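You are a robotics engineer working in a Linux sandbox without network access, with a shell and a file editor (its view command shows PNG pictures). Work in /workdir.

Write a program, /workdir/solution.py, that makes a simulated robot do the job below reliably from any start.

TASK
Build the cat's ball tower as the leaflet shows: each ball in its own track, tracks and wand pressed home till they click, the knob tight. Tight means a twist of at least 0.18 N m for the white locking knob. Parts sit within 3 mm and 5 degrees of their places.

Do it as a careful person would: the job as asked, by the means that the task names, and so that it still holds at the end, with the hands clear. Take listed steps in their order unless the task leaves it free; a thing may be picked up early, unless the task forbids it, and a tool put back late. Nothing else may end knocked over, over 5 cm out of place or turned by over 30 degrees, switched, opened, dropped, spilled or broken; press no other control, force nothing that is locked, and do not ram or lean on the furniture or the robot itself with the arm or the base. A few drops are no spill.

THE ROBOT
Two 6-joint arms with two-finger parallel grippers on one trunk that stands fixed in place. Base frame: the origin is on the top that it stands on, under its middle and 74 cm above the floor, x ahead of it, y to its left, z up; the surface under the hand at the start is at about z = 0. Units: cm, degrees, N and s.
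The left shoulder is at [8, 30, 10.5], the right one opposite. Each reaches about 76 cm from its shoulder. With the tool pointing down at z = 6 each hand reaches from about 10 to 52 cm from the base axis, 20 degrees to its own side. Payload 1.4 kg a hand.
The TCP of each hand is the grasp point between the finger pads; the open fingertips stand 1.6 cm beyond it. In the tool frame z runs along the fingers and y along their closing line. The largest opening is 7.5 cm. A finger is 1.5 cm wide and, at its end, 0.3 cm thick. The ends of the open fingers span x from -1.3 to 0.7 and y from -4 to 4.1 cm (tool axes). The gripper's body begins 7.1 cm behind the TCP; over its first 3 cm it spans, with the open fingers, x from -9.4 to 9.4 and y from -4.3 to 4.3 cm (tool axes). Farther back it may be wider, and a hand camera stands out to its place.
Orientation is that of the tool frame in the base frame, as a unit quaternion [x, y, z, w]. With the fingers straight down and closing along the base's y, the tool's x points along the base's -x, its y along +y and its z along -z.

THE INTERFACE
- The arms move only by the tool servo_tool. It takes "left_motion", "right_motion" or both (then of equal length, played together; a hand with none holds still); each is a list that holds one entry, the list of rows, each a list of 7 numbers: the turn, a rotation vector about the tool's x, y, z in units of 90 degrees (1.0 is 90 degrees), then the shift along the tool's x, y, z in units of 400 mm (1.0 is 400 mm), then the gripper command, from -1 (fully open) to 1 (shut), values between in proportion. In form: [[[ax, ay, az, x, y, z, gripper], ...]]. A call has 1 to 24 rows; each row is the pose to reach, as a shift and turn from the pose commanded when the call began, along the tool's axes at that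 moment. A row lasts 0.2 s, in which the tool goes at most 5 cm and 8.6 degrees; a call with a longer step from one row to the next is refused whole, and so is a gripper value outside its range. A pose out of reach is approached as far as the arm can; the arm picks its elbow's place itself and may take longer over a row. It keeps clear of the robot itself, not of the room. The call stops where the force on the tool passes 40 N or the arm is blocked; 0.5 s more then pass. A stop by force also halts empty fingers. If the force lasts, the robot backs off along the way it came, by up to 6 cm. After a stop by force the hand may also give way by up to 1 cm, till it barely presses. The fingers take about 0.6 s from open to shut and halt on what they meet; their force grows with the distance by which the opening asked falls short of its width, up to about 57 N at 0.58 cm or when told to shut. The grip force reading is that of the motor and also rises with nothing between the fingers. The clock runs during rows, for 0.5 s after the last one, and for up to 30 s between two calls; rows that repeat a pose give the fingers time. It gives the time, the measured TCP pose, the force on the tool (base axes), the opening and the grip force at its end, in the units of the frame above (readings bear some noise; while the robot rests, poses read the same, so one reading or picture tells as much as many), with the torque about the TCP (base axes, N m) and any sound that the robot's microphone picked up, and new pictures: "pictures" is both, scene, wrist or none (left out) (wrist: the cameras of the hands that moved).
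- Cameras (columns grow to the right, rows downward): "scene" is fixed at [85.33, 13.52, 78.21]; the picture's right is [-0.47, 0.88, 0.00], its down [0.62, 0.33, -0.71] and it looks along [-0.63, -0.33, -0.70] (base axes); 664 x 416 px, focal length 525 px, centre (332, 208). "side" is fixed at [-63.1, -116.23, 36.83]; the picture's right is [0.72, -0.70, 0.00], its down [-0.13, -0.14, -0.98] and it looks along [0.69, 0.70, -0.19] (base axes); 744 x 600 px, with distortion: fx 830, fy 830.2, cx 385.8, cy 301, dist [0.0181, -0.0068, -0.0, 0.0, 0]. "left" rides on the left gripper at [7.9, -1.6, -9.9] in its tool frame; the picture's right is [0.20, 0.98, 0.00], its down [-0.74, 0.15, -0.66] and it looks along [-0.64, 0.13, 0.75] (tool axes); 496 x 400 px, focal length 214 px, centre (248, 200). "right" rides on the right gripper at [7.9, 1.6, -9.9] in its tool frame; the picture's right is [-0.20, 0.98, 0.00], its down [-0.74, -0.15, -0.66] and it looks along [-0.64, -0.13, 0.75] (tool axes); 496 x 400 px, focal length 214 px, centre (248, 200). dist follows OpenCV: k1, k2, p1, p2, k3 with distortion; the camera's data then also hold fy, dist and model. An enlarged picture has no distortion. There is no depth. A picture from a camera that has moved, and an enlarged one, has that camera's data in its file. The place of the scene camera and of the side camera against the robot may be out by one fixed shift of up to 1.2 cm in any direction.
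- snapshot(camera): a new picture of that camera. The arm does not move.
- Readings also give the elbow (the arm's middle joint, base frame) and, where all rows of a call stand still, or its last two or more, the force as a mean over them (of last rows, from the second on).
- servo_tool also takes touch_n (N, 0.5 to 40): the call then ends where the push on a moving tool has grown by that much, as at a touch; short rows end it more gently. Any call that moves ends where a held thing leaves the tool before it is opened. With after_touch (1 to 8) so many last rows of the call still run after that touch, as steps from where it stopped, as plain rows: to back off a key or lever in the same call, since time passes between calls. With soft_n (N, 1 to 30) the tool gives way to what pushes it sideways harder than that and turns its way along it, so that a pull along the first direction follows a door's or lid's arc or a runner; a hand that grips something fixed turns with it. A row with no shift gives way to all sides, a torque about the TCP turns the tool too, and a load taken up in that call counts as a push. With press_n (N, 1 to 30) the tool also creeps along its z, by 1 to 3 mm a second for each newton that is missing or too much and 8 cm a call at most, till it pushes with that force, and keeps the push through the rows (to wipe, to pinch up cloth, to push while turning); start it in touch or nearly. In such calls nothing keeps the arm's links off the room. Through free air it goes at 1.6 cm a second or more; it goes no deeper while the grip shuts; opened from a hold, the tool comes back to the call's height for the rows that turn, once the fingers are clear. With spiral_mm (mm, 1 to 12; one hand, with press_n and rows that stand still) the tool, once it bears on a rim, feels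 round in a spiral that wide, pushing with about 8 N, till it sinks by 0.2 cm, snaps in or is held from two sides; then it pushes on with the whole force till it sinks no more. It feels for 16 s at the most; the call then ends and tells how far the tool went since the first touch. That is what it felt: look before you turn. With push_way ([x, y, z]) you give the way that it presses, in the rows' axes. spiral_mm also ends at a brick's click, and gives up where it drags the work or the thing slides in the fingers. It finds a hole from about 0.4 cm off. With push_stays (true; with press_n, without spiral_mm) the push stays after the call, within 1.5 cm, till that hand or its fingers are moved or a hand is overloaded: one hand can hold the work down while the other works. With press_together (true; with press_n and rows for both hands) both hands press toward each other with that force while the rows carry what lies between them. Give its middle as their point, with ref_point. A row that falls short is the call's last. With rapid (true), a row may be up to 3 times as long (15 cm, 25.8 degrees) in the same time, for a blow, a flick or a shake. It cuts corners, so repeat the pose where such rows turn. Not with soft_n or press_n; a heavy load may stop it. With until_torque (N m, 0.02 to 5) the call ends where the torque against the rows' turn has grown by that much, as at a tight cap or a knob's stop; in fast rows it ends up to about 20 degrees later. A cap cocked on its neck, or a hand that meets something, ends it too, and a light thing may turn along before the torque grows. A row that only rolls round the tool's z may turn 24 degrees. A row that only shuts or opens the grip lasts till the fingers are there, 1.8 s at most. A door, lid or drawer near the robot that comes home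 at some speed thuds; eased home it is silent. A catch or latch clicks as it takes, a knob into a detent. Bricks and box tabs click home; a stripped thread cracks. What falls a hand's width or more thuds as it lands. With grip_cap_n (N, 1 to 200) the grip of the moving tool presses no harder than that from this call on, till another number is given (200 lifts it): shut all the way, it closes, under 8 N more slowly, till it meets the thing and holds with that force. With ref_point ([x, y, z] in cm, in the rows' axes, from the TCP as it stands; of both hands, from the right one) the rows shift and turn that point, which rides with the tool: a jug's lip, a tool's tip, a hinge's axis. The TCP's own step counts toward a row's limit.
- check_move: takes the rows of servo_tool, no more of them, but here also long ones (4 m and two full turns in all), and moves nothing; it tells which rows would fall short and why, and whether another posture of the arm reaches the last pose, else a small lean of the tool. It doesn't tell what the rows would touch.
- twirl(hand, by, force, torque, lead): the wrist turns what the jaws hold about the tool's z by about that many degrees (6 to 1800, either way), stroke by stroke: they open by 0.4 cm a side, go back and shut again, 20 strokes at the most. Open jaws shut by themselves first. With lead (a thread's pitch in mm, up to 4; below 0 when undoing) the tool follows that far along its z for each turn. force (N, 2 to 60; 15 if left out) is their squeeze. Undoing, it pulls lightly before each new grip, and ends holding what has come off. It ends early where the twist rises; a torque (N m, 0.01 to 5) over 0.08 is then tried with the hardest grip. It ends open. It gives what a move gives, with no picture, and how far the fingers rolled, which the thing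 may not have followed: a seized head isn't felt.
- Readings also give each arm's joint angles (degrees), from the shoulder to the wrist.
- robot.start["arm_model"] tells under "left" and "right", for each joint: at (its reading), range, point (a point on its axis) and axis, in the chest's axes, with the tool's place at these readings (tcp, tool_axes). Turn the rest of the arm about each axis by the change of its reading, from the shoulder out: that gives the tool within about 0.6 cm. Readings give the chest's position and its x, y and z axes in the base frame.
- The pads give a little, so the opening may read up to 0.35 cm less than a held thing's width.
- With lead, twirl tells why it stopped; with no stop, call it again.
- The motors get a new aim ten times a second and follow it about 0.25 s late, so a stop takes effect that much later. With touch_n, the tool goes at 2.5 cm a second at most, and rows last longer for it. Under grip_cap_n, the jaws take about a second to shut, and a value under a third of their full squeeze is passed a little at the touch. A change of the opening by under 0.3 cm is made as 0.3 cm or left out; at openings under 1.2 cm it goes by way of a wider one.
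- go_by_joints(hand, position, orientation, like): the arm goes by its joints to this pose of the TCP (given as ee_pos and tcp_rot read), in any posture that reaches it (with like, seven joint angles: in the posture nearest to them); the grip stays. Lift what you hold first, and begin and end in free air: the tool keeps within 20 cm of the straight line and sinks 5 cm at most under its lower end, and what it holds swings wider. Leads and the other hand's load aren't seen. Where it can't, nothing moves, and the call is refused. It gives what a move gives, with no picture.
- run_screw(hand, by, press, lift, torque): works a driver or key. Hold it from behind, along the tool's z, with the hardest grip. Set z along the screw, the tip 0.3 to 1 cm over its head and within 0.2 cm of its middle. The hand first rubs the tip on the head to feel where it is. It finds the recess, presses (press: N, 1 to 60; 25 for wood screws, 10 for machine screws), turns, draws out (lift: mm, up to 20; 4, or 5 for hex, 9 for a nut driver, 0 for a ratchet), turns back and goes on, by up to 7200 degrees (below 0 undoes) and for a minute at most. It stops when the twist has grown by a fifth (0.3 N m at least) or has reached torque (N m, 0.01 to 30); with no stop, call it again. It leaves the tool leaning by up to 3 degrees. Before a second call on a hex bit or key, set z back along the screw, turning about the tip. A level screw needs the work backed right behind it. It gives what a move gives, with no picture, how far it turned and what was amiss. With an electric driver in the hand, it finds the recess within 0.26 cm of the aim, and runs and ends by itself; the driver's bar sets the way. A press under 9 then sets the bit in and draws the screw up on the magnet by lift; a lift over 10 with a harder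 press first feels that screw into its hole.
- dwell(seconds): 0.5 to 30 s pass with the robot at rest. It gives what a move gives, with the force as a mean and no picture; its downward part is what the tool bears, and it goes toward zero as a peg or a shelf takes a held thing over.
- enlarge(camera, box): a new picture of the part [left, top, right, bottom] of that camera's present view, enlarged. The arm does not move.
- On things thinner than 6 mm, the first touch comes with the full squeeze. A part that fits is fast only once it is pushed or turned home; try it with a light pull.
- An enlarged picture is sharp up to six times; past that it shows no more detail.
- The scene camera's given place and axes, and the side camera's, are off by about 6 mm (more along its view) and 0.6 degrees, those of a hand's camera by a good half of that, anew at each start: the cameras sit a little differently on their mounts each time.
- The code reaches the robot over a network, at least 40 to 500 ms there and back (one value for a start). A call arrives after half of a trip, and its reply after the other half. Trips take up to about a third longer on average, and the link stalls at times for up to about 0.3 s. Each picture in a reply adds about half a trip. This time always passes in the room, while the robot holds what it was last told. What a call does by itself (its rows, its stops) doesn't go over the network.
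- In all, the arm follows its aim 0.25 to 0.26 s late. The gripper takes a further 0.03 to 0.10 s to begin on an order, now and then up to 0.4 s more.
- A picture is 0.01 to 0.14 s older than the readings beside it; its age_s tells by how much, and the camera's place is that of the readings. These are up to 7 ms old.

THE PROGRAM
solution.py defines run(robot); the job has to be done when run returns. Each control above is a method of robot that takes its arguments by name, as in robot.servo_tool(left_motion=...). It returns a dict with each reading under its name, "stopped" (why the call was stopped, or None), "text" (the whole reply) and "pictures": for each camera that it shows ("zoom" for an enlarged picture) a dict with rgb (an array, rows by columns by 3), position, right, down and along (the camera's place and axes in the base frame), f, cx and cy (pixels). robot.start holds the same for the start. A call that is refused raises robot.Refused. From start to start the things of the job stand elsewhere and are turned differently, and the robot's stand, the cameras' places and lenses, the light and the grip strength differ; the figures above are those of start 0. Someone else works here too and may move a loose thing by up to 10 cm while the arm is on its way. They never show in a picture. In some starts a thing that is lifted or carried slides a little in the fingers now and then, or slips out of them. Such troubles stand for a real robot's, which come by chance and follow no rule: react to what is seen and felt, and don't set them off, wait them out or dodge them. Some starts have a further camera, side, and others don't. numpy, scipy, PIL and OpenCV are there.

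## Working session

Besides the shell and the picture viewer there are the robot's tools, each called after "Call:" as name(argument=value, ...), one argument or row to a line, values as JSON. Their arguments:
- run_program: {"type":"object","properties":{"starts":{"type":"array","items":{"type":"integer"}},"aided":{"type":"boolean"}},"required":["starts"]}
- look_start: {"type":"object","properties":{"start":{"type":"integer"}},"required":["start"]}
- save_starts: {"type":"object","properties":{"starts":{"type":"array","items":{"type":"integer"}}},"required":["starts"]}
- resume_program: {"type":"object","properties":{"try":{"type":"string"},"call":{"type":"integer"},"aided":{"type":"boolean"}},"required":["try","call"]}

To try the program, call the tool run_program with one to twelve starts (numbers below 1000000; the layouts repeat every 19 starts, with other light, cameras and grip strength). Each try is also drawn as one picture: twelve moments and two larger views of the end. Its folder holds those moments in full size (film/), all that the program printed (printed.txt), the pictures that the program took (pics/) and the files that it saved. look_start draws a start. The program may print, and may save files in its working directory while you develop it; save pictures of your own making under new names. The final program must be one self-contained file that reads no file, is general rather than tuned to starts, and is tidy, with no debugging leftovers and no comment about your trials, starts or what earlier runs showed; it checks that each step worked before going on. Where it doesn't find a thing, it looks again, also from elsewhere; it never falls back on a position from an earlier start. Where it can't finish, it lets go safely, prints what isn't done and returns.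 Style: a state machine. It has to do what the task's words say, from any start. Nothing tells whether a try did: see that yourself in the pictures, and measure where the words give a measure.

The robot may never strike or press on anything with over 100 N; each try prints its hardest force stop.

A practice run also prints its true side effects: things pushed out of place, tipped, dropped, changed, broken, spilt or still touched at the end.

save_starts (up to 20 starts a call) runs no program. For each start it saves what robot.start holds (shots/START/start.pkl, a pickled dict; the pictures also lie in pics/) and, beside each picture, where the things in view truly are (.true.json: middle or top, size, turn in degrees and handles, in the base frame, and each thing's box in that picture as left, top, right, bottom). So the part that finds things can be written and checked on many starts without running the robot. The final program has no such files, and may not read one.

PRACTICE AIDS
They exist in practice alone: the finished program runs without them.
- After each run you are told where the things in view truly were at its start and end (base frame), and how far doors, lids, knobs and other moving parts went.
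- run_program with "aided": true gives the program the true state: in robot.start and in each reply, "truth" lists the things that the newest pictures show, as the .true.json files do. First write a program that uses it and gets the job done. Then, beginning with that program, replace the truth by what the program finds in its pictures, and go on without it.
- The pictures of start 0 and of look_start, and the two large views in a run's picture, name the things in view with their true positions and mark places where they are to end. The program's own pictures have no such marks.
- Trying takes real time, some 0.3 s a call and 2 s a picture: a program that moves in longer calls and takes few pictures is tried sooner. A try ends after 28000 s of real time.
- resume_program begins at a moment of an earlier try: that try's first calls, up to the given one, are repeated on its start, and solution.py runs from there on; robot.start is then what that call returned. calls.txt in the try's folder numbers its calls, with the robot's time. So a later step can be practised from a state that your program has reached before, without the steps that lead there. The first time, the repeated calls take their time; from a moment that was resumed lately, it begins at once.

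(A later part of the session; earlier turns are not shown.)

Call:
run_program(
  starts=[7,9],
  aided=true,
)

```text
start 7: the program crashed; ended at 278 s after 173 calls; force stops 0; side effects: none; picture: runs/009_start7/film.png
truly, at the start (base frame, cm): purple track foot middle [27.8, -25.6, 3.0], turned 47.0 degrees; yellow track ball middle [20.8, -55.8, 2.2], turned -88.0 degrees; pink track ball middle [21.1, -63.8, 2.2], turned -88.0 degrees; green track ball middle [20.5, -47.8, 2.2], turned -88.0 degrees; blue track cover middle [32.9, 14.7, 1.3], turned -72.0 degrees; teal track middle [23.7, 1.7, 3.2], turned -72.0 degrees; orange track middle [34.1, -50.3, 4.1], turned -88.0 degrees; white locking knob middle [30.1, -63.5, 1.7], turned -88.0 degrees; red teaser wand middle [39.6, -63.6, 5.2], turned -88.0 degrees; ball tower leaflet middle [58.5, -29.6, 13.3], turned -91.0 degrees; purple t-shirt middle [59.2, 23.8, 4.4], its own corners (two of the hem, then the upper outer ends) [[49.8, 23.0, 0.3], [60.2, 25.6, 0.2], [51.1, 10.9, 1.2], [52.3, 29.7, 0.1]], the middle of its top edge [70.2, 20.6, 0.5], 12% lying open; white track tray middle [27.3, 6.6, 0.6], turned -72.0 degrees; grey ball tray middle [30.3, -55.4, 0.9], turned -88.0 degrees
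truly, at the end (base frame, cm): purple track foot middle [27.8, -25.6, 3.0], turned 47.0 degrees; yellow track ball middle [34.3, -24.0, 2.5], turned -12.0 degrees; pink track ball middle [33.1, -24.6, 7.1], turned -18.0 degrees; green track ball middle [32.1, -24.6, 11.7], turned -22.0 degrees; blue track cover middle [27.8, -25.6, 15.0], turned -120.0 degrees; teal track middle [27.8, -25.6, 7.7], turned -123.0 degrees; orange track middle [27.8, -25.6, 13.2], turned -38.0 degrees; white locking knob middle [30.1, -63.5, 1.7], turned -88.0 degrees; red teaser wand middle [39.6, -63.6, 5.2], turned -88.0 degrees; white track tray middle [27.3, 6.6, 0.6], turned -72.0 degrees; purple t-shirt middle [59.2, 23.8, 4.4], its own corners (two of the hem, then the upper outer ends) [[49.8, 23.0, 0.3], [60.2, 25.6, 0.2], [51.1, 10.9, 1.2], [52.3, 29.7, 0.1]], the middle of its top edge [70.2, 20.6, 0.5], 12% lying open
Traceback (most recent call last):
  File "solution.py", line 1067, in run
    main()
    ~~~~^^
  File "solution.py", line 1097, in main
    to_seat('knob')
    ~~~~~~~^^^^^^^^
  File "solution.py", line 1078, in to_seat
    s={'choose':J.choose,'approach':J.approach,'grasp':J.grasp,'carry':J.carry_over,'align':J.align}[s]()
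  File "solution.py", line 937, in approach
    raise Trouble(f"the {name} is not in sight", "search")
<run_path>.Trouble: the knob is not in sight

start 9: the program crashed; ended at 356 s after 196 calls; force stops 0; side effects: bt tray b is still touched; picture: runs/009_start9/film.png
truly, at the start (base frame, cm): purple track foot middle [24.4, 17.8, 3.0], turned 33.0 degrees; yellow track ball middle [18.7, -15.8, 2.2], turned -82.0 degrees; pink track ball middle [19.8, -23.8, 2.2], turned -82.0 degrees; green track ball middle [17.6, -7.9, 2.2], turned -82.0 degrees; blue track cover middle [38.8, 52.0, 1.3], turned -92.0 degrees; teal track middle [25.7, 43.1, 3.2], turned -92.0 degrees; orange track middle [31.3, -9.0, 4.1], turned -82.0 degrees; white locking knob middle [28.7, -22.5, 1.7], turned -82.0 degrees; red teaser wand middle [38.2, -21.7, 5.2], turned -82.0 degrees; ball tower leaflet middle [57.2, 15.7, 13.3], turned -91.0 degrees; white track tray middle [30.8, 46.3, 0.6], turned -92.0 degrees; grey ball tray middle [28.1, -14.5, 0.9], turned -82.0 degrees; purple t-shirt middle [59.2, 63.8, 4.4], its own corners (two of the hem, then the upper outer ends) [[49.8, 63.0, 0.3], [60.2, 65.6, 0.2], [51.1, 50.9, 1.2], [52.3, 69.7, 0.1]], the middle of its top edge [70.2, 60.6, 0.5], 12% lying open; test frame middle [25.0, 37.8, -26.7], turned -90.0 degrees; red memory module middle [19.5, 19.7, -26.4], turned -90.0 degrees; red memory module middle [19.5, 15.7, -26.4], turned -90.0 degrees
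truly, at the end (base frame, cm): purple track foot middle [24.4, 17.8, 3.0], turned 33.0 degrees; yellow track ball middle [30.1, 14.1, 2.5], turned -41.0 degrees; green track ball middle [28.2, 15.8, 11.7], turned -57.0 degrees; blue track cover middle [24.4, 17.8, 15.0], turned -163.0 degrees; teal track middle [24.4, 17.8, 7.7], turned -161.0 degrees; orange track middle [24.4, 17.8, 13.2], turned -59.0 degrees; white locking knob middle [28.7, -22.5, 1.7], turned -82.0 degrees; red teaser wand middle [38.2, -21.7, 5.2], turned -82.0 degrees; grey ball tray middle [28.1, -14.5, 0.9], turned -82.0 degrees; processor heat sink middle [16.0, 1.7, -26.3], turned -90.0 degrees; beige component tray middle [25.0, 10.2, -27.6], turned -90.0 degrees; processor middle [15.9, 9.2, -27.0], turned -90.0 degrees
Traceback (most recent call last):
  File "solution.py", line 1067, in run
    main()
    ~~~~^^
  File "solution.py", line 1097, in main
    to_seat('knob')
    ~~~~~~~^^^^^^^^
  File "solution.py", line 1078, in to_seat
    s={'choose':J.choose,'approach':J.approach,'grasp':J.grasp,'carry':J.carry_over,'align':J.align}[s]()
  File "solution.py", line 937, in approach
    raise Trouble(f"the {name} is not in sight", "search")
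<run_path>.Trouble: the knob is not in sight
```

```bash
cd /workdir; ls; ls dev; wc -l dev/*.py; cat dev/p1_base.py
```

```text
__pycache__
dev
mont.py
pics
runs
shots
solution.py
start0
an1.py
ba0.py
ba1.py
ba2.py
cal.py
cs.py
e1.py
e2.py
e3.py
feas.py
fing.py
fing2.py
fit0.py
fr.py
geo.py
lag.py
lib0.py
mk.sh
mounts.pkl
p1_base.py
p2_arm.py
p3_vision.py
p4_arm.py
p5_job.py
showlog.py
t1.py
t2.py
util.py
views.pkl
views2.pkl
vis.py
x.py
x1.py
x2.py
x3.py
x4.py
xcommon.py
xdebug.py
xlog.py
     5 dev/an1.py
    38 dev/ba0.py
    50 dev/ba1.py
    14 dev/ba2.py
    32 dev/cal.py
    24 dev/cs.py
    38 dev/e1.py
    28 dev/e2.py
    22 dev/e3.py
    30 dev/feas.py
    27 dev/fing.py
    53 dev/fing2.py
    89 dev/fit0.py
    20 dev/fr.py
    23 dev/geo.py
    19 dev/lag.py
    87 dev/lib0.py
   158 dev/p1_base.py
    90 dev/p2_arm.py
   354 dev/p3_vision.py
   186 dev/p4_arm.py
   304 dev/p5_job.py
     9 dev/showlog.py
    23 dev/t1.py
     7 dev/t2.py
    13 dev/util.py
    18 dev/vis.py
    37 dev/x.py
    29 dev/x1.py
    48 dev/x2.py
    34 dev/x3.py
     5 dev/x4.py
    32 dev/xcommon.py
    38 dev/xdebug.py
    19 dev/xlog.py
  2003 total
"""Builds the cat's ball tower with two soft arms and their hand cameras.

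The job is a state machine (class Job, at the end). Below it lie the arm (kinematics,
friction compensation, self-calibration), the planner (which hand, how far it leans) and
the vision (colour search, then an edge fit of each part's known turned profile).
Lengths are in cm. Angles are in radians unless they are called degrees.
"""
from collections import namedtuple

import cv2
import numpy as np
from scipy.spatial.transform import Rotation

UP = np.array([0.0, 0.0, 1.0])
DEG = np.pi / 180
HANDS = ("left", "right")
WIDE_OPEN = 7.5


# ---------------------------------------------------------------- geometry

def turn(vector):
    return Rotation.from_rotvec(vector).as_matrix()


def turn_of(matrix):
    return Rotation.from_matrix(matrix).as_rotvec()


def pose(rotation=None, position=(0.0, 0.0, 0.0)):
    result = np.eye(4)
    if rotation is not None:
        result[:3, :3] = rotation
    result[:3, 3] = position
    return result


def inverse(frame):
    return pose(frame[:3, :3].T, -frame[:3, :3].T @ frame[:3, 3])


def carry(frame, points):
    return np.asarray(points) @ frame[:3, :3].T + frame[:3, 3]


def shifted(frame, shift):
    return pose(frame[:3, :3], frame[:3, 3] + shift)


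def unit(vector):
    vector = np.asarray(vector, float)
    return vector / np.maximum(np.linalg.norm(vector, axis=-1, keepdims=True), 1e-9)


def swing(source, target):
    """The smallest rotation that takes one direction to another."""
    axis = np.cross(source, target)
    return turn(unit(axis) * np.arctan2(np.linalg.norm(axis), np.dot(source, target)))


def angle_between(first, second):
    return float(np.arccos(np.clip(np.dot(unit(first), unit(second)), -1, 1)))


def about(axis, angle):
    """Rotation about the x, y or z axis (0, 1 or 2)."""
    c, s = np.cos(angle), np.sin(angle)
    i, j = (axis + 1) % 3, (axis + 2) % 3
    result = np.eye(3)
    result[i, i], result[i, j], result[j, i], result[j, j] = c, -s, s, c
    return result


FINGERS_DOWN = np.diag([-1.0, 1.0, -1.0])


def attitude(heading, lean):
    """Fingers down, their tips leaning towards the heading, their closing line level."""
    return about(2, heading) @ about(1, -lean) @ FINGERS_DOWN


# ---------------------------------------------------------------- kinematics

class Linkage:
    """Closed-form kinematics. Joints: yaw, shoulder, elbow, wrist pitch, side tilt, roll."""

    def __init__(self, model, chest):
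        at, limits = np.radians(model["at"]), np.radians(model["range"])
        points, axes = np.array(model["point"]) + chest, np.array(model["axis"])
        self.base = points[0, :2]
        self.shoulder_out = np.linalg.norm(points[1, :2] - self.base)
        self.shoulder_up = points[1, 2]
        self.upper = np.linalg.norm(points[3] - points[1])
        self.fore = np.linalg.norm(points[4] - points[3])
        self.crook = at[1] + at[3] - np.arccos((points[4, 2] - points[3, 2]) / self.fore)
        centre = points[6] + axes[6] * np.dot(points[5] - points[6], axes[6])
        self.drop = np.linalg.norm(centre - points[4])
        self.tool = np.array(model["tool_axes"]) @ (np.array(model["tcp"]) + chest - centre)
        side = (limits[5, 1] - limits[5, 0]) / 2
        self.low = np.array([-140 * DEG, limits[1, 0], self.crook, limits[4, 0], -side, limits[6, 0]])
        self.high = np.array([140 * DEG, limits[1, 1], limits[3, 1], limits[4, 1], side, limits[6, 1]])

    def chain(self, q):
        """Shoulder, elbow, wrist and wrist centre, and the tool's pose."""
        out = np.array([np.cos(q[0]), np.sin(q[0]), 0.0])
        points = [np.r_[self.base, self.shoulder_up] + self.shoulder_out * out]
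        slopes = (q[1], q[1] + q[2] - self.crook, q[1] + q[2] + q[3])
        for length, slope in zip((self.upper, self.fore, self.drop), slopes):
            points.append(points[-1] + length * (np.sin(slope) * out + np.cos(slope) * UP))
        rotation = (about(2, q[0]) @ about(1, slopes[2] - np.pi) @ about(0, q[4])
                    @ FINGERS_DOWN @ about(2, q[5]))
        return np.array(points), pose(rotation, points[-1] + rotation @ self.tool)

    def forward(self, q):
        return self.chain(q)[1]

    def solve(self, frame):
        """Joints for a tool pose. Beyond the reach the elbow comes out below its limit."""
        centre = frame[:3, 3] - frame[:3, :3] @ self.tool
        offset = centre[:2] - self.base
        yaw = np.arctan2(offset[1], offset[0])
        local = about(2, -yaw) @ frame[:3, :3] @ FINGERS_DOWN
        pitch = np.arctan2(local[0, 2], local[2, 2])
        side = -np.arcsin(np.clip(local[1, 2], -1, 1))
        roll = -np.arctan2(local[1, 0], local[1, 1])
        out = np.hypot(*offset) + self.drop * np.sin(pitch) - self.shoulder_out
        up = centre[2] + self.drop * np.cos(pitch) - self.shoulder_up
        cosine = (out ** 2 + up ** 2 - self.upper ** 2 - self.fore ** 2) / (2 * self.upper * self.fore)
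        bend = np.arccos(max(cosine, -1)) if cosine <= 1 else -np.sqrt(cosine - 1)
        shoulder = np.arctan2(out, up) - np.arctan2(self.fore * np.sin(bend), self.upper + self.fore * np.cos(bend))
        elbow = bend + self.crook
        return np.array([yaw, shoulder, elbow, np.pi + pitch - shoulder - elbow, side, roll])

    def slack(self, q):
        """Distance from the nearest joint limit; a nearly straight elbow counts as one."""
        return min(np.min(q - self.low), np.min(self.high - q), (q[2] - self.crook - 14 * DEG) / 2)

    def jacobian(self, q):
        """Shift and turn of the tool (base axes) for each joint."""
        points, frame = self.chain(q)
        across = np.array([-np.sin(q[0]), np.cos(q[0]), 0.0])
        side = np.cross(across, unit(points[2] - points[3]))
        axes = np.array([UP, across, across, across, side, frame[:3, 2]])
        pivots = np.array([np.r_[self.base, 0.0], *points, points[3]])
        return np.vstack([np.cross(axes, frame[:3, 3] - pivots).T, axes.T])

    def heading(self, position):
        return np.arctan2(position[1] - self.base[1], position[0] - self.base[0])

    def radius(self, position):
        return np.hypot(position[1] - self.base[1], position[0] - self.base[0])

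    def point(self, heading, radius, height):
        return np.r_[self.base + radius * np.array([np.cos(heading), np.sin(heading)]), height]

    def aimed(self, position, lean, twist=0.0):
        """A tool pose that leans away from the arm's base, twisted about the vertical."""
        return pose(attitude(self.heading(position) + twist, lean), position)
```

```bash
cd /workdir; cat dev/p3_vision.py
```

```text
# ---------------------------------------------------------------- shapes

class Turned:
    """A turned solid about its z axis. The profile (radius, height) runs from its underside upwards."""

    CELL = 0.02

    def __init__(self, colour, profile):
        self.colour, self.profile = colour, np.array(profile, float)
        self.radius, self.top = self.profile.max(0)
        self.bottom = self.profile[:, 1].min()
        closed = np.vstack([[0, self.profile[0, 1]], self.profile, [0, self.profile[-1, 1]]]) - [0, self.bottom]
        solid = np.zeros((int((self.top - self.bottom) / self.CELL) + 6, int(self.radius / self.CELL) + 4), np.uint8)
        cv2.fillPoly(solid, [np.round(closed / self.CELL + [0, 2]).astype(np.int32)], 1)
        self.solid = cv2.erode(solid, np.ones((3, 3), np.uint8)) > 0

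    def raised(self, height):
        return Turned(self.colour, self.profile + [0, height])

    def lumps(self, eye):
        """Point sets whose convex hulls make up the solid."""
        rings = [ring_points(radius, height, np.arange(48) * np.pi / 24) for radius, height in self.profile]
        return [np.vstack(pair) for pair in zip(rings, rings[1:])]

    def edges(self, eye):
        """Points and tangents of the corners and side lines that are in view from the eye."""
        points, tangents = [], []
        for index, (radius, height) in enumerate(self.profile):
            count = int(np.clip(18 * radius, 20, 110))
            angles = (np.arange(count) + 0.37 * index) * 2 * np.pi / count
            points.append(ring_points(radius, height, angles))
            tangents.append(ring_points(1.0, 0.0, angles + np.pi / 2))
        bearing, distance = np.arctan2(eye[1], eye[0]), np.hypot(eye[0], eye[1])
        for (radius, low), (upper_radius, high) in zip(self.profile, self.profile[1:]):
            if radius == upper_radius and high > low + 0.5 and distance > radius:
                heights = np.arange(low + 0.15, high - 0.1, 0.2)
                for side in (-1, 1):
                    points.append(ring_points(radius, heights, bearing + side * np.arccos(radius / distance)))
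                    tangents.append(np.tile(UP, (len(heights), 1)))
        points, tangents = np.vstack(points), np.vstack(tangents)
        march = points[:, None] + unit(eye - points)[:, None] * np.geomspace(0.05, 16, 70)[:, None]
        rows = np.clip(np.round((march[..., 2] - self.bottom) / self.CELL + 2), 0, self.solid.shape[0] - 1)
        columns = np.minimum(np.round(np.hypot(march[..., 0], march[..., 1]) / self.CELL), self.solid.shape[1] - 1)
        seen = ~self.solid[rows.astype(int), columns.astype(int)].any(1)
        return points[seen], tangents[seen]


class Ball:
    def __init__(self, colour, radius, height):
        self.colour, self.radius, self.centre = colour, radius, height * UP
        self.top, self.bottom = height + radius, height - radius

    def raised(self, height):
        return Ball(self.colour, self.radius, self.centre[2] + height)

    def lumps(self, eye):
        return [self.edges(eye)[0]]

    def edges(self, eye):
        share = self.radius / np.linalg.norm(eye - self.centre)
        facing, angles = swing(UP, unit(eye - self.centre)), np.arange(60) * np.pi / 30
        rim = ring_points(self.radius * np.sqrt(1 - share ** 2), self.radius * share, angles)
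        return self.centre + rim @ facing.T, ring_points(1.0, 0.0, angles + np.pi / 2) @ facing.T


def ring_points(radius, height, angle):
    return np.stack(np.broadcast_arrays(radius * np.cos(angle), radius * np.sin(angle), height), -1)


def track_profile(radius, rim, floor, peg, peg_top, peg_chamfer):
    """A dish with a rim, a ball channel, a platform, a hub and a peg."""
    chamfer, inner, platform, hub, hub_top = 0.12, radius - 0.35, radius - 3.75, 2.1, floor + 4.2
    return [(radius, 0.1), (radius, rim - chamfer), (radius - chamfer, rim), (inner + chamfer, rim),
            (inner, rim - chamfer), (inner, floor), (platform, floor), (platform, floor + 1 - chamfer),
            (platform - chamfer, floor + 1), (hub, floor + 1), (hub, hub_top - chamfer), (hub - chamfer, hub_top),
            (peg, hub_top), (peg, peg_top - peg_chamfer), (peg - peg_chamfer, peg_top)]


SHAPES = {
    "foot": [Turned("purple", track_profile(8.85, 1.9, 0.7, 1.29, 5.9, 0.2))],
    "teal track": [Turned("teal", track_profile(7.65, 1.6, 0.4, 1.29, 5.6, 0.2))],
    "orange track": [Turned("orange", track_profile(6.45, 1.6, 0.4, 0.5, 7.4, 0.1))],
    "cover": [Turned("blue", [(5.2, 0), (5.2, 0.3), (1.8, 0.8), (1.8, 1.7), (1.7, 1.8), (0.625, 1.8)])],
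    "knob": [Turned("white", [(1.7, 0), (1.7, 2.5), (0.3, 2.5)])],
    "wand": [Turned("red", [(0.7, 1.0), (0.7, 2.8)]), Ball("red", 1.2, 7.8)],
    "yellow ball": [Ball("yellow", 1.75, 1.75)],
    "pink ball": [Ball("pink", 1.75, 1.75)],
    "green ball": [Ball("green", 1.75, 1.75)],
}

# Middle and half width of the hue (degrees), and least saturation.
COLOURS = {"red": (2, 10, 0.35), "orange": (23, 11, 0.27), "yellow": (52, 17, 0.27), "green": (131, 20, 0.33),
           "teal": (182, 17, 0.22), "blue": (220, 19, 0.22), "purple": (270, 22, 0.2), "pink": (326, 24, 0.22)}

# A finger's outline in the tool frame, y counted outwards from its pad: from its back, over its tip, to its far side.
FINGER = np.array([(0.66, 2.09, -4.6), (0.64, 0.69, -1.24), (0.63, 0.22, 1.44), (0.6, 0.0, 1.42),
                   (-0.53, -0.07, 1.23), (-4.45, 0.18, -2.99)])


def finger_points(outline, gap, side):
    return (np.asarray(outline) + [0, gap / 2, 0]) * [1, side, 1]


def hand_lumps(gap):
    """The fingers and the gripper's body, as the hand camera sees them."""
    finger = [*FINGER, (0.8, 0.1, -7.0), (0.8, 2.5, -5.4), (0.8, 2.5, -7.5), (-8.0, 0.3, -7.0)]
    body = [(x, y, z) for x in (-9.0, 1.8) for y in (-5.0, 5.0) for z in (-7.0, -12.0)]
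    return [finger_points(finger, gap, -1), finger_points(finger, gap, 1), np.array(body)]


# ---------------------------------------------------------------- pictures

class Picture:
    """A picture with its camera's pose, and a mask of what hides the table in it."""

    def __init__(self, data):
        axes = Rotation.from_matrix(np.array([data["right"], data["down"], data["along"]]).T).as_matrix()
        self.camera = pose(axes, data["position"])
        self.f, self.centre = data["f"], np.array([data["cx"], data["cy"]]) - 0.5
        self.rgb = cv2.GaussianBlur(np.asarray(data["rgb"], np.float32), (0, 0), 0.7)
        self.hsv = cv2.cvtColor(self.rgb, cv2.COLOR_RGB2HSV)
        self.hidden = np.zeros(self.rgb.shape[:2], np.float32)
        self.tints = {}

    def blend(self, pictures):
        self.rgb = np.mean([picture.rgb for picture in pictures], 0)
        self.hsv = cv2.cvtColor(self.rgb, cv2.COLOR_RGB2HSV)

    def project(self, points):
        local = carry(inverse(self.camera), points)
        return self.f * local[..., :2] / np.maximum(local[..., 2:], 0.3) + self.centre

    def scale(self, point):
        """Pixels for a cm at that place."""
        return self.f / max(carry(inverse(self.camera), point)[2], 3.0)

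    def tint(self, colour):
        """How surely each pixel has that colour, from 0 to 1."""
        if colour not in self.tints:
            hue, saturation, value = np.moveaxis(self.hsv, 2, 0)
            if colour == "white":
                level = np.log(value + 20) / np.log(2.0) - 8.1
                self.tints[colour] = (1 + level / 1.5) * np.clip((0.4 - saturation) / 0.1, 0.7, 1)
            else:
                middle, width, least = COLOURS[colour]
                off = np.abs((hue - middle + 180) % 360 - 180)
                self.tints[colour] = (np.clip((width - off) / 4 + 0.5, 0, 1) * np.clip((saturation - least) / 0.1 + 0.5, 0, 1)
                                      * np.clip(value / 12 - 1, 0, 1))
        return self.tints[colour]

    def mask(self, lumps, frame):
        result = np.zeros(self.hidden.shape, np.float32)
        for lump in lumps:
            pixels = np.round(16 * np.clip(self.project(carry(frame, lump)), -4000, 4000)).astype(np.int32)
            cv2.fillConvexPoly(result, cv2.convexHull(pixels), 1.0, shift=4)
        return result

    def shape_mask(self, shapes, frame):
        eye = carry(inverse(frame), self.camera[:3, 3])
        return self.mask([lump for shape in shapes for lump in shape.lumps(eye)], frame)

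    def hide(self, mask, margin):
        self.hidden = np.maximum(self.hidden, grown(mask, margin))

    def normals(self, points, tangents):
        pixels = self.project(points)
        along = unit(self.project(points + 0.02 * tangents) - pixels)
        return pixels, np.c_[along[:, 1], -along[:, 0]]

    def edge_strength(self, pixels, normals):
        step = np.linalg.norm(sample(self.rgb, pixels + normals) - sample(self.rgb, pixels - normals), axis=-1)
        return step / (sample(self.hsv[..., 2], pixels) + 40)

    def nearest_edges(self, pixels, normals, reach):
        """The offset of the nearest clear edge along each normal, and how far it can be trusted."""
        offsets = np.arange(-reach - 0.5, reach + 0.6, 0.5)
        strength = self.edge_strength(pixels[:, None] + normals[:, None] * offsets[:, None], 0.8 * normals[:, None])
        return peaks(strength, offsets, np.sqrt(np.minimum(strength, 0.3)) * np.exp(-2.5 * (offsets / reach) ** 2), 0.12)

    def colour_edges(self, colour, pixels, outward, reach):
        """The offset along each outward normal at which the colour ends, and how far it can be trusted."""
        offsets = np.linspace(-reach, reach, 31)
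        places = pixels[:, None] + outward[:, None] * offsets[:, None]
        steps = np.array([1.0, 2.0, 3.5]) * max(1.0, reach / 12)
        tint = self.tint(colour)
        drop = np.mean([sample(tint, places - step * outward[:, None]) - sample(tint, places + step * outward[:, None])
                        for step in steps], 0)
        drop *= 1 - sample(self.hidden, places + steps[-1] * outward[:, None], 1.0)
        return peaks(drop, offsets, drop * np.exp(-0.7 * (offsets / reach) ** 2), 0.4 if colour == "white" else 0.8)


def sample(image, pixels, outside=0.0):
    flat = np.asarray(pixels, np.float32).reshape(-1, 2)
    padded = np.zeros((-(-max(len(flat), 1) // 1024) * 1024, 2), np.float32)
    padded[:len(flat)] = flat
    values = cv2.remap(image, padded.reshape(-1, 1024, 2), None, cv2.INTER_LINEAR, borderValue=outside)
    return values.reshape(len(padded), -1)[:len(flat)].reshape(np.shape(pixels)[:-1] + image.shape[2:])


def grown(mask, margin):
    size = 2 * int(round(abs(margin))) + 1
    return (cv2.dilate if margin > 0 else cv2.erode)(mask, cv2.getStructuringElement(cv2.MORPH_ELLIPSE, (size, size)))


def peaks(values, offsets, merit, clear):
    """In each row the local maximum of the most merit: its offset, and a weight that is 1 from 'clear' on."""
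    is_peak = (values[:, 1:-1] >= values[:, :-2]) & (values[:, 1:-1] > values[:, 2:])
    rows, best = np.arange(len(values)), (is_peak * merit[:, 1:-1]).argmax(1) + 1
    before, peak, after = (values[rows, best + k] for k in (-1, 0, 1))
    between = np.clip(0.5 * (before - after) / np.minimum(before - 2 * peak + after, -1e-6), -0.5, 0.5)
    weight = is_peak[rows, best - 1] * np.clip((peak / clear - 0.25) / 0.75, 0, 1)
    return offsets[best] + between * (offsets[1] - offsets[0]), weight


# ---------------------------------------------------------------- fitting

def nudged(frame, change):
    """The frame shifted by the first three numbers, and tilted about x and y by the last two."""
    return pose(turn([change[3], change[4], 0.0]) @ frame[:3, :3], frame[:3, 3] + change[:3])


class Fit:
    """Fits a stack of shapes, lowest first, to a picture: place and tilt, each held loosely to a guess.

    spread tells how far the guess may be out: sideways, in height and in tilt.
    """

    def __init__(self, picture, shapes, guess, spread):
        self.picture, self.shapes, self.guess = picture, shapes, guess
        self.spread = np.array(spread)[[0, 0, 1, 2, 2]]
        self.change, self.frame = np.zeros(5), guess
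        self.scale = picture.scale(carry(guess, shapes[-1].top * UP / 2))
        reach = max(2 * spread[0] * self.scale, 5.0)
        while reach > 2.5:
            self.survey()
            self.follow_outline(reach)
            reach *= 0.55
        self.survey()
        starts = self.likely_tilts() if spread[2] > 0.6 * DEG else [self.change]
        self.support = self.follow_edges(max(map(self.follow_edges, starts), key=lambda trial: trial[0])[1])[0]
        doubts = np.sqrt(np.diag(np.linalg.inv(self.certainty)))
        self.doubt, self.tilt_doubt = doubts[:2].max(), doubts[3:].max()
        self.place, self.axis = self.frame[:3, 3], self.frame[:3, 2]
        self.survey()

    def survey(self):
        """Lists the edge points that are in view, and measures how well the colours agree."""
        picture, hidden = self.picture, self.picture.hidden
        eye = carry(inverse(self.frame), picture.camera[:3, 3])
        self.outlines, found, in_view, coloured, whole = [], [], 0.0, 0.0, 0.0
        for shape in self.shapes[::-1]:
            mask = picture.shape_mask([shape], self.frame)
            points, tangents = shape.edges(eye)
            pixels, normals = picture.normals(carry(self.frame, points), tangents @ self.frame[:3, :3].T)
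            free = sum(sample(hidden, pixels + k * normals, 1.0) for k in (-3, 3)) < 0.01
            side = np.round(sample(mask, pixels - 1.5 * normals) - sample(mask, pixels + 1.5 * normals))
            rim = free & (side != 0)
            self.outlines.append((shape.colour, points[rim], tangents[rim] * side[rim, None]))
            found.append(np.c_[points, tangents][free])
            shown = grown(mask, -1) * (1 - hidden)
            in_view, whole = in_view + shown.sum(), whole + len(points)
            coloured += (shown * np.clip(picture.tint(shape.colour), 0, 1)).sum()
            hidden = np.maximum(hidden, grown(mask, 1))
        self.points, self.tangents = np.hsplit(np.vstack(found), 2)
        self.colour, self.seen = coloured / max(in_view, 1.0), len(self.points) / max(whole, 1.0)

    def view(self, points, tangents):
        """Pixels and normals of the edge points, and how a change of the pose moves them along the normals."""
        pixels, normals = self.picture.normals(carry(self.frame, points), tangents @ self.frame[:3, :3].T)
        moved = [self.picture.project(carry(nudged(self.frame, step), points)) for step in 1e-3 * np.eye(5)]
        return pixels, normals, np.array([((shift - pixels) * normals).sum(1) / 1e-3 for shift in moved]).T

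    def update(self, slopes, offsets, weights, noise, spread):
        """A robust least-squares step. Neighbouring points err alike, so they count for less."""
        step = np.zeros(5)
        for slack in (6, 3, 1.5, 1, 1):
            weight = 0.15 * weights / noise ** 2 / (1 + ((offsets - slopes @ step) / (slack * noise)) ** 2)
            self.certainty = slopes.T @ (slopes * weight[:, None]) + np.diag(spread ** -2.0)
            step = np.linalg.solve(self.certainty, slopes.T @ (weight * offsets) - self.change / spread ** 2)
        self.change = self.change + step
        self.frame = nudged(self.guess, self.change)

    def follow_outline(self, reach):
        parts = []
        for colour, points, tangents in self.outlines:
            pixels, outward, slopes = self.view(points, tangents)
            parts.append(np.column_stack([slopes, *self.picture.colour_edges(colour, pixels, outward, reach)]))
        table = np.vstack(parts)
        self.update(table[:, :5], table[:, 5], table[:, 6], max(reach / 8, 0.7), np.minimum(self.spread, [9, 9, 9, DEG, DEG]))

    def likely_tilts(self):
        """Changes that keep the outline where it is and best match the inner edges."""
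        tilts = np.linspace(-2.2, 2.2, 13) * self.spread[3]
        tilts = np.stack(np.meshgrid(tilts, tilts), -1).reshape(-1, 2)
        steps = np.c_[-tilts @ np.linalg.solve(self.certainty[:3, :3], self.certainty[:3, 3:]).T, tilts]
        pixels, normals, slopes = self.view(self.points, self.tangents)
        strength = self.picture.edge_strength(pixels + normals * (steps @ slopes.T)[..., None], 1.2 * normals)
        merit = np.sqrt(np.minimum(strength, 0.3)).sum(1).astype(np.float32).reshape(13, 13)
        merit *= merit >= cv2.dilate(merit, np.ones((3, 3), np.uint8))
        return [self.change, *(self.change + steps[np.argsort(-merit.ravel())[:3]])]

    def follow_edges(self, change):
        """The share of the edge points that find their edge, and the change that does it."""
        self.change, self.frame = change, nudged(self.guess, change)
        for reach in (3.5, 3, 2.5, 2, 2):
            pixels, normals, slopes = self.view(self.points, self.tangents)
            offsets, weights = self.picture.nearest_edges(pixels, normals, reach)
            self.update(slopes, offsets, weights, reach / 5, self.spread)
        return (weights * np.exp(-0.5 * (offsets / 0.8) ** 2)).sum() / max(len(weights), 1), self.change


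def camera_offset(picture, gap):
    """How far a hand camera, given in the tool frame, sits from its given place, judged by the open fingers."""
    points, tangents = [], []
    for side in (-1, 1):
        outline = finger_points(FINGER, gap, side)
        for first, second, count in zip(outline, outline[1:], (12, 10, 3, 5, 14)):
            points.append(np.linspace(first, second, count + 2)[1:-1])
            tangents.append(np.tile(unit(second - first), (count, 1)))
    points = np.vstack(points)
    normals = picture.normals(points, np.vstack(tangents))[1]
    best, cube = np.zeros(3), np.stack(np.meshgrid(*[np.arange(-10, 11)] * 3), -1).reshape(-1, 3)
    for step, width in ((0.12, 2.0), (0.025, 0.8)):
        offsets = best + step * cube
        strength = picture.edge_strength(picture.project(points - offsets[:, None]), width * normals)
        best = offsets[(np.sqrt(strength).mean(1) - 0.02 * (offsets ** 2).sum(1)).argmax()]
    return best


def search(picture, shape, floor, area):
    """Where on the floor, within the area (least and most x and y), a shape seems to stand: score and place."""
    height = floor + (shape.centre[2] if isinstance(shape, Ball) else shape.profile[shape.profile[:, 0] == shape.radius, 1].max())
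    cell = shape.radius / 9
    xs, ys = (np.arange(low - 14 * cell, high + 14 * cell, cell) for low, high in area)
    pixels = picture.project(np.stack(np.broadcast_arrays(xs[:, None], ys, height), -1))
    in_view = 1 - sample(picture.hidden, pixels, 1.0)
    tint = sample(picture.tint(shape.colour), pixels) * in_view
    radii = np.hypot(*np.mgrid[-14:15, -14:15]) / 9

    def mean(low, high):
        kernel = ((radii >= low) & (radii <= high)).astype(np.float32)
        share = cv2.filter2D(in_view, -1, kernel / kernel.sum())
        return cv2.filter2D(tint, -1, kernel / kernel.sum()) / np.maximum(share, 0.05), np.minimum(share / 0.55, 1)

    (inner, inner_share), (around, around_share) = mean(0.3, 0.9), mean(1.15, 1.55)
    score = inner - around
    if shape.colour == "white":
        hole, hole_share = mean(0, 0.12)
        score = 2 * np.minimum(score, inner - hole) * hole_share
    score = (score * inner_share * around_share)[14:-14, 14:-14]
    row, column = np.unravel_index(score.argmax(), score.shape)
    return float(score[row, column]), np.array([xs[row + 14], ys[column + 14], floor])
```

```bash
cd /workdir; cat dev/p4_arm.py
```

```text
# ---------------------------------------------------------------- one arm

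class Arm:
    """One hand and its camera. Poses given to it and by it are true ones, as far as it has learnt its errors."""

    def __init__(self, robot, hand):
        self.robot, self.hand = robot, hand
        self.link = Linkage(robot.start["arm_model"][hand], np.array(robot.start["chest position"]))
        self.band = np.radians([0.33, 0.72, 0.83, 0.63, 0.53, 0.45])
        self.lag = np.zeros(6)
        self.opening = WIDE_OPEN
        self.errors = np.zeros(15)
        self.doubt = np.diag(np.r_[np.radians([1, 1, 1, 1.5, 1.5, 1, 1, 1, 1, 1, 0.5, 0.5, 0.3, 0.3]), 0.3] ** 2)
        self.heard = []
        self.note(robot.start)
        self.lens = Picture(robot.start["pictures"][hand])
        self.given_mount = self.mount = inverse(self.frame) @ self.lens.camera

    # -- what the arm knows of itself

    def note(self, reply):
        def value(name):
            return reply[f"{self.hand}_{name}"]
        self.joints = self.link.solve(pose(Rotation.from_quat(value("tcp_rot")).as_matrix(), value("ee_pos")))
        self.gap, self.force = value("finger_gap"), np.array(value("ft_force"))
        if reply.get("heard"):
            self.heard.append(str(reply["heard"]))
        return reply

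    def error_model(self, q):
        """Shift and turn of the tool for each error: joint offsets, sag, a tilted base, and a local rest."""
        slopes, frame = self.link.jacobian(q), self.link.forward(q)
        weight = np.cross(frame[:3, 2], 15 * UP) @ slopes[3:] - slopes[2]
        reach = frame[:3, 3] - np.r_[self.link.base, 0.0]
        base = np.array([np.r_[np.cross(axis, reach), axis] for axis in np.eye(3)[:2]]).T
        local = np.zeros((6, 3))
        local[3:, :2], local[2, 2] = about(2, q[0])[:, :2], 1
        return np.hstack([slopes, slopes[:, 1:5] * weight[1:5] / 25, base, local])

    def true_pose(self, q):
        frame, error = self.link.forward(q), self.error_model(q) @ self.errors
        return pose(turn(error[3:]) @ frame[:3, :3], frame[:3, 3] + error[:3])

    @property
    def frame(self):
        return self.true_pose(self.joints)

    def solve(self, frame):
        q = self.link.solve(frame)
        for _ in range(2):
            error = self.error_model(q) @ self.errors
            q = self.link.solve(pose(turn(-error[3:]) @ frame[:3, :3], frame[:3, 3] - error[:3]))
        return q

    def learn(self, picture, frame, floor, floor_doubt):
        """Learns from a thing that stands level on a known floor. Gives its corrected place, or None if it can't be so."""
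        model = self.error_model(picture.joints)
        moves = model[:3] + np.cross(model[3:].T, frame[:3, 3] - picture.tool[:3, 3]).T
        slopes = np.vstack([moves[2], np.cross(model[3:].T, frame[:3, 2]).T[:2]])
        misfit = np.array([floor - frame[2, 3], -frame[0, 2], -frame[1, 2]])
        doubt = self.doubt + np.diag(np.r_[np.zeros(12), 0.2 * DEG, 0.2 * DEG, 0.06] ** 2)
        spread = slopes @ doubt @ slopes.T + np.diag([floor_doubt, 0.25 * DEG, 0.25 * DEG]) ** 2
        if misfit @ np.linalg.solve(spread, misfit) > 30:
            return None
        gain = doubt @ slopes.T @ np.linalg.inv(spread)
        self.errors, self.doubt = self.errors + gain @ misfit, doubt - gain @ slopes @ doubt
        self.locate(picture)
        return frame[:3, 3] + moves @ gain @ misfit

    # -- looking

    def locate(self, picture):
        picture.tool = self.true_pose(picture.joints)
        picture.camera = picture.tool @ self.mount

    def picture(self, data):
        picture = Picture(data)
        picture.joints = self.link.solve(picture.camera @ inverse(self.given_mount))
        self.locate(picture)
        picture.hide(picture.mask(hand_lumps(self.gap), picture.tool), 2 + picture.f / 120)
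        return picture

    def look(self, points=None):
        """A picture of the whole view, or an enlarged one of the part that holds the points."""
        if points is None:
            return self.picture(self.robot.snapshot(camera=self.hand)["pictures"][self.hand])
        self.lens.camera = self.frame @ self.mount
        pixels, size = self.lens.project(points), np.array(self.lens.hidden.shape[::-1])
        low, high = np.clip(pixels.min(0), 0, size), np.clip(pixels.max(0), 0, size)
        half = size * np.clip(((high - low) / size).max(), 0.25, 1) / 2
        middle = np.clip((low + high) / 2, half, size - half)
        box = [int(v) for v in (*(middle - half), *(middle + half))]
        return self.picture(self.robot.enlarge(camera=self.hand, box=box)["pictures"]["zoom"])

    def find_mount(self, pictures):
        """Finds the camera's true place from the open fingers, which stand out in the mean of several pictures."""
        self.lens.blend(pictures)
        self.lens.camera = self.given_mount
        self.mount = shifted(self.given_mount, camera_offset(self.lens, self.gap))

    # -- moving

    def send(self, commands, opening, **options):
        """Plays joint commands, the first of which is in force now. Long steps are split."""
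        frames = [self.link.forward(commands[0])]
        for first, second in zip(commands, commands[1:]):
            step = inverse(frames[-1]) @ self.link.forward(second)
            count = 1 + int(max(np.linalg.norm(step[:3, 3]) / 4.5, np.linalg.norm(turn_of(step[:3, :3])) / (7.5 * DEG)))
            frames += [self.link.forward(q) for q in np.linspace(first, second, count + 1)[1:]]
        self.opening = opening
        for begin in range(0, len(frames) - 1, 24):
            steps = [inverse(frames[begin]) @ frame for frame in frames[begin + 1:begin + 25]]
            rows = [[float(v) for v in (*turn_of(step[:3, :3]) / (90 * DEG), *step[:3, 3] / 40, 1 - 2 * opening / WIDE_OPEN)]
                    for step in steps]
            reply = self.note(self.robot.servo_tool(**{f"{self.hand}_motion": [rows]}, **options))
            if reply["stopped"] or "press_n" in options:
                self.lag = np.zeros(6)
            if reply["stopped"]:
                break
        return reply

    def follow(self, frames, opening=None, rest=2, **options):
        """Goes through the poses. A joint trails its command by a dead band, so the command leads by as much."""
        anchor, commands = self.joints, [self.joints + self.lag]
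        for frame in frames:
            change = self.solve(frame) - anchor
            moves = np.abs(change) > np.where(change * self.lag > 0, 0.02, 0.12) * DEG
            anchor, self.lag = anchor + moves * change, np.where(moves, np.sign(change) * self.band, self.lag)
            commands.append(anchor + self.lag)
        return self.send(commands + commands[-1:] * rest, self.opening if opening is None else opening, **options)

    def line(self, start, goal, pace):
        """Poses from one to the other, round the arm's base, a pace (cm) apart."""
        ends = []
        for frame in (start, goal):
            heading = self.link.heading(frame[:3, 3])
            ends += [np.array([heading, self.link.radius(frame[:3, 3]), frame[2, 3]]), about(2, -heading) @ frame[:3, :3]]
        first, first_attitude, last, last_attitude = ends
        change, twist = last - first, turn_of(first_attitude.T @ last_attitude)
        length = max(np.linalg.norm(change * [max(first[1], last[1]), 1, 1]), 25 * np.linalg.norm(twist))
        frames = []
        for share in np.linspace(0, 1, 2 + int(length / pace))[1:]:
            heading, radius, height = first + share * change
            frames.append(pose(about(2, heading) @ first_attitude @ turn(share * twist), self.link.point(heading, radius, height)))
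        return frames

    def go(self, goal, pace=2.0, **options):
        return self.follow(self.line(self.frame, goal, pace), **options)

    def settle(self, goal, pace=1.0, within=0.12, **options):
        for _ in range(3):
            reply = self.go(goal, pace, **options)
            if reply["stopped"] or np.linalg.norm(self.frame[:3, 3] - goal[:3, 3]) < within:
                break
        return reply

    def grip(self, opening, rows=4, **options):
        return self.send([self.joints + self.lag] * (rows + 1), opening, **options)

    def press(self, force, rows=8, **options):
        """Pushes straight down."""
        return self.grip(self.opening, rows, press_n=force, push_way=[float(v) for v in -self.frame[2, :3]], **options)

    # -- what it can reach

    def ease(self, frame):
        """How easily the arm takes a pose, in degrees: below zero it can't, or its camera comes too near its shoulder."""
        q = self.solve(frame)
        shoulder, elbow = self.link.chain(q)[0][:2]
        room = np.inf
        for point in carry(frame, [self.given_mount[:3, 3], (0, 0, 0)]):
            along = np.clip(np.dot(point - shoulder, unit(elbow - shoulder)), -self.link.shoulder_up, self.link.upper)
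            nearest = shoulder + along * (unit(elbow - shoulder) if along > 0 else UP)
            room = min(room, np.linalg.norm(point - nearest) - 8.5)
        return min(self.link.slack(q) / DEG - 1.5, 3 * room)

    def leaned(self, frame):
        """The pose, leaning out as much more as the arm needs to take it; None if that doesn't help."""
        across = about(2, self.link.heading(frame[:3, 3]))[:, 1]
        for lean in np.arange(0, 60, 3) * DEG:
            trial = pose(turn(-lean * across) @ frame[:3, :3], frame[:3, 3])
            if self.ease(trial) > 0.5:
                return trial
        return None
```

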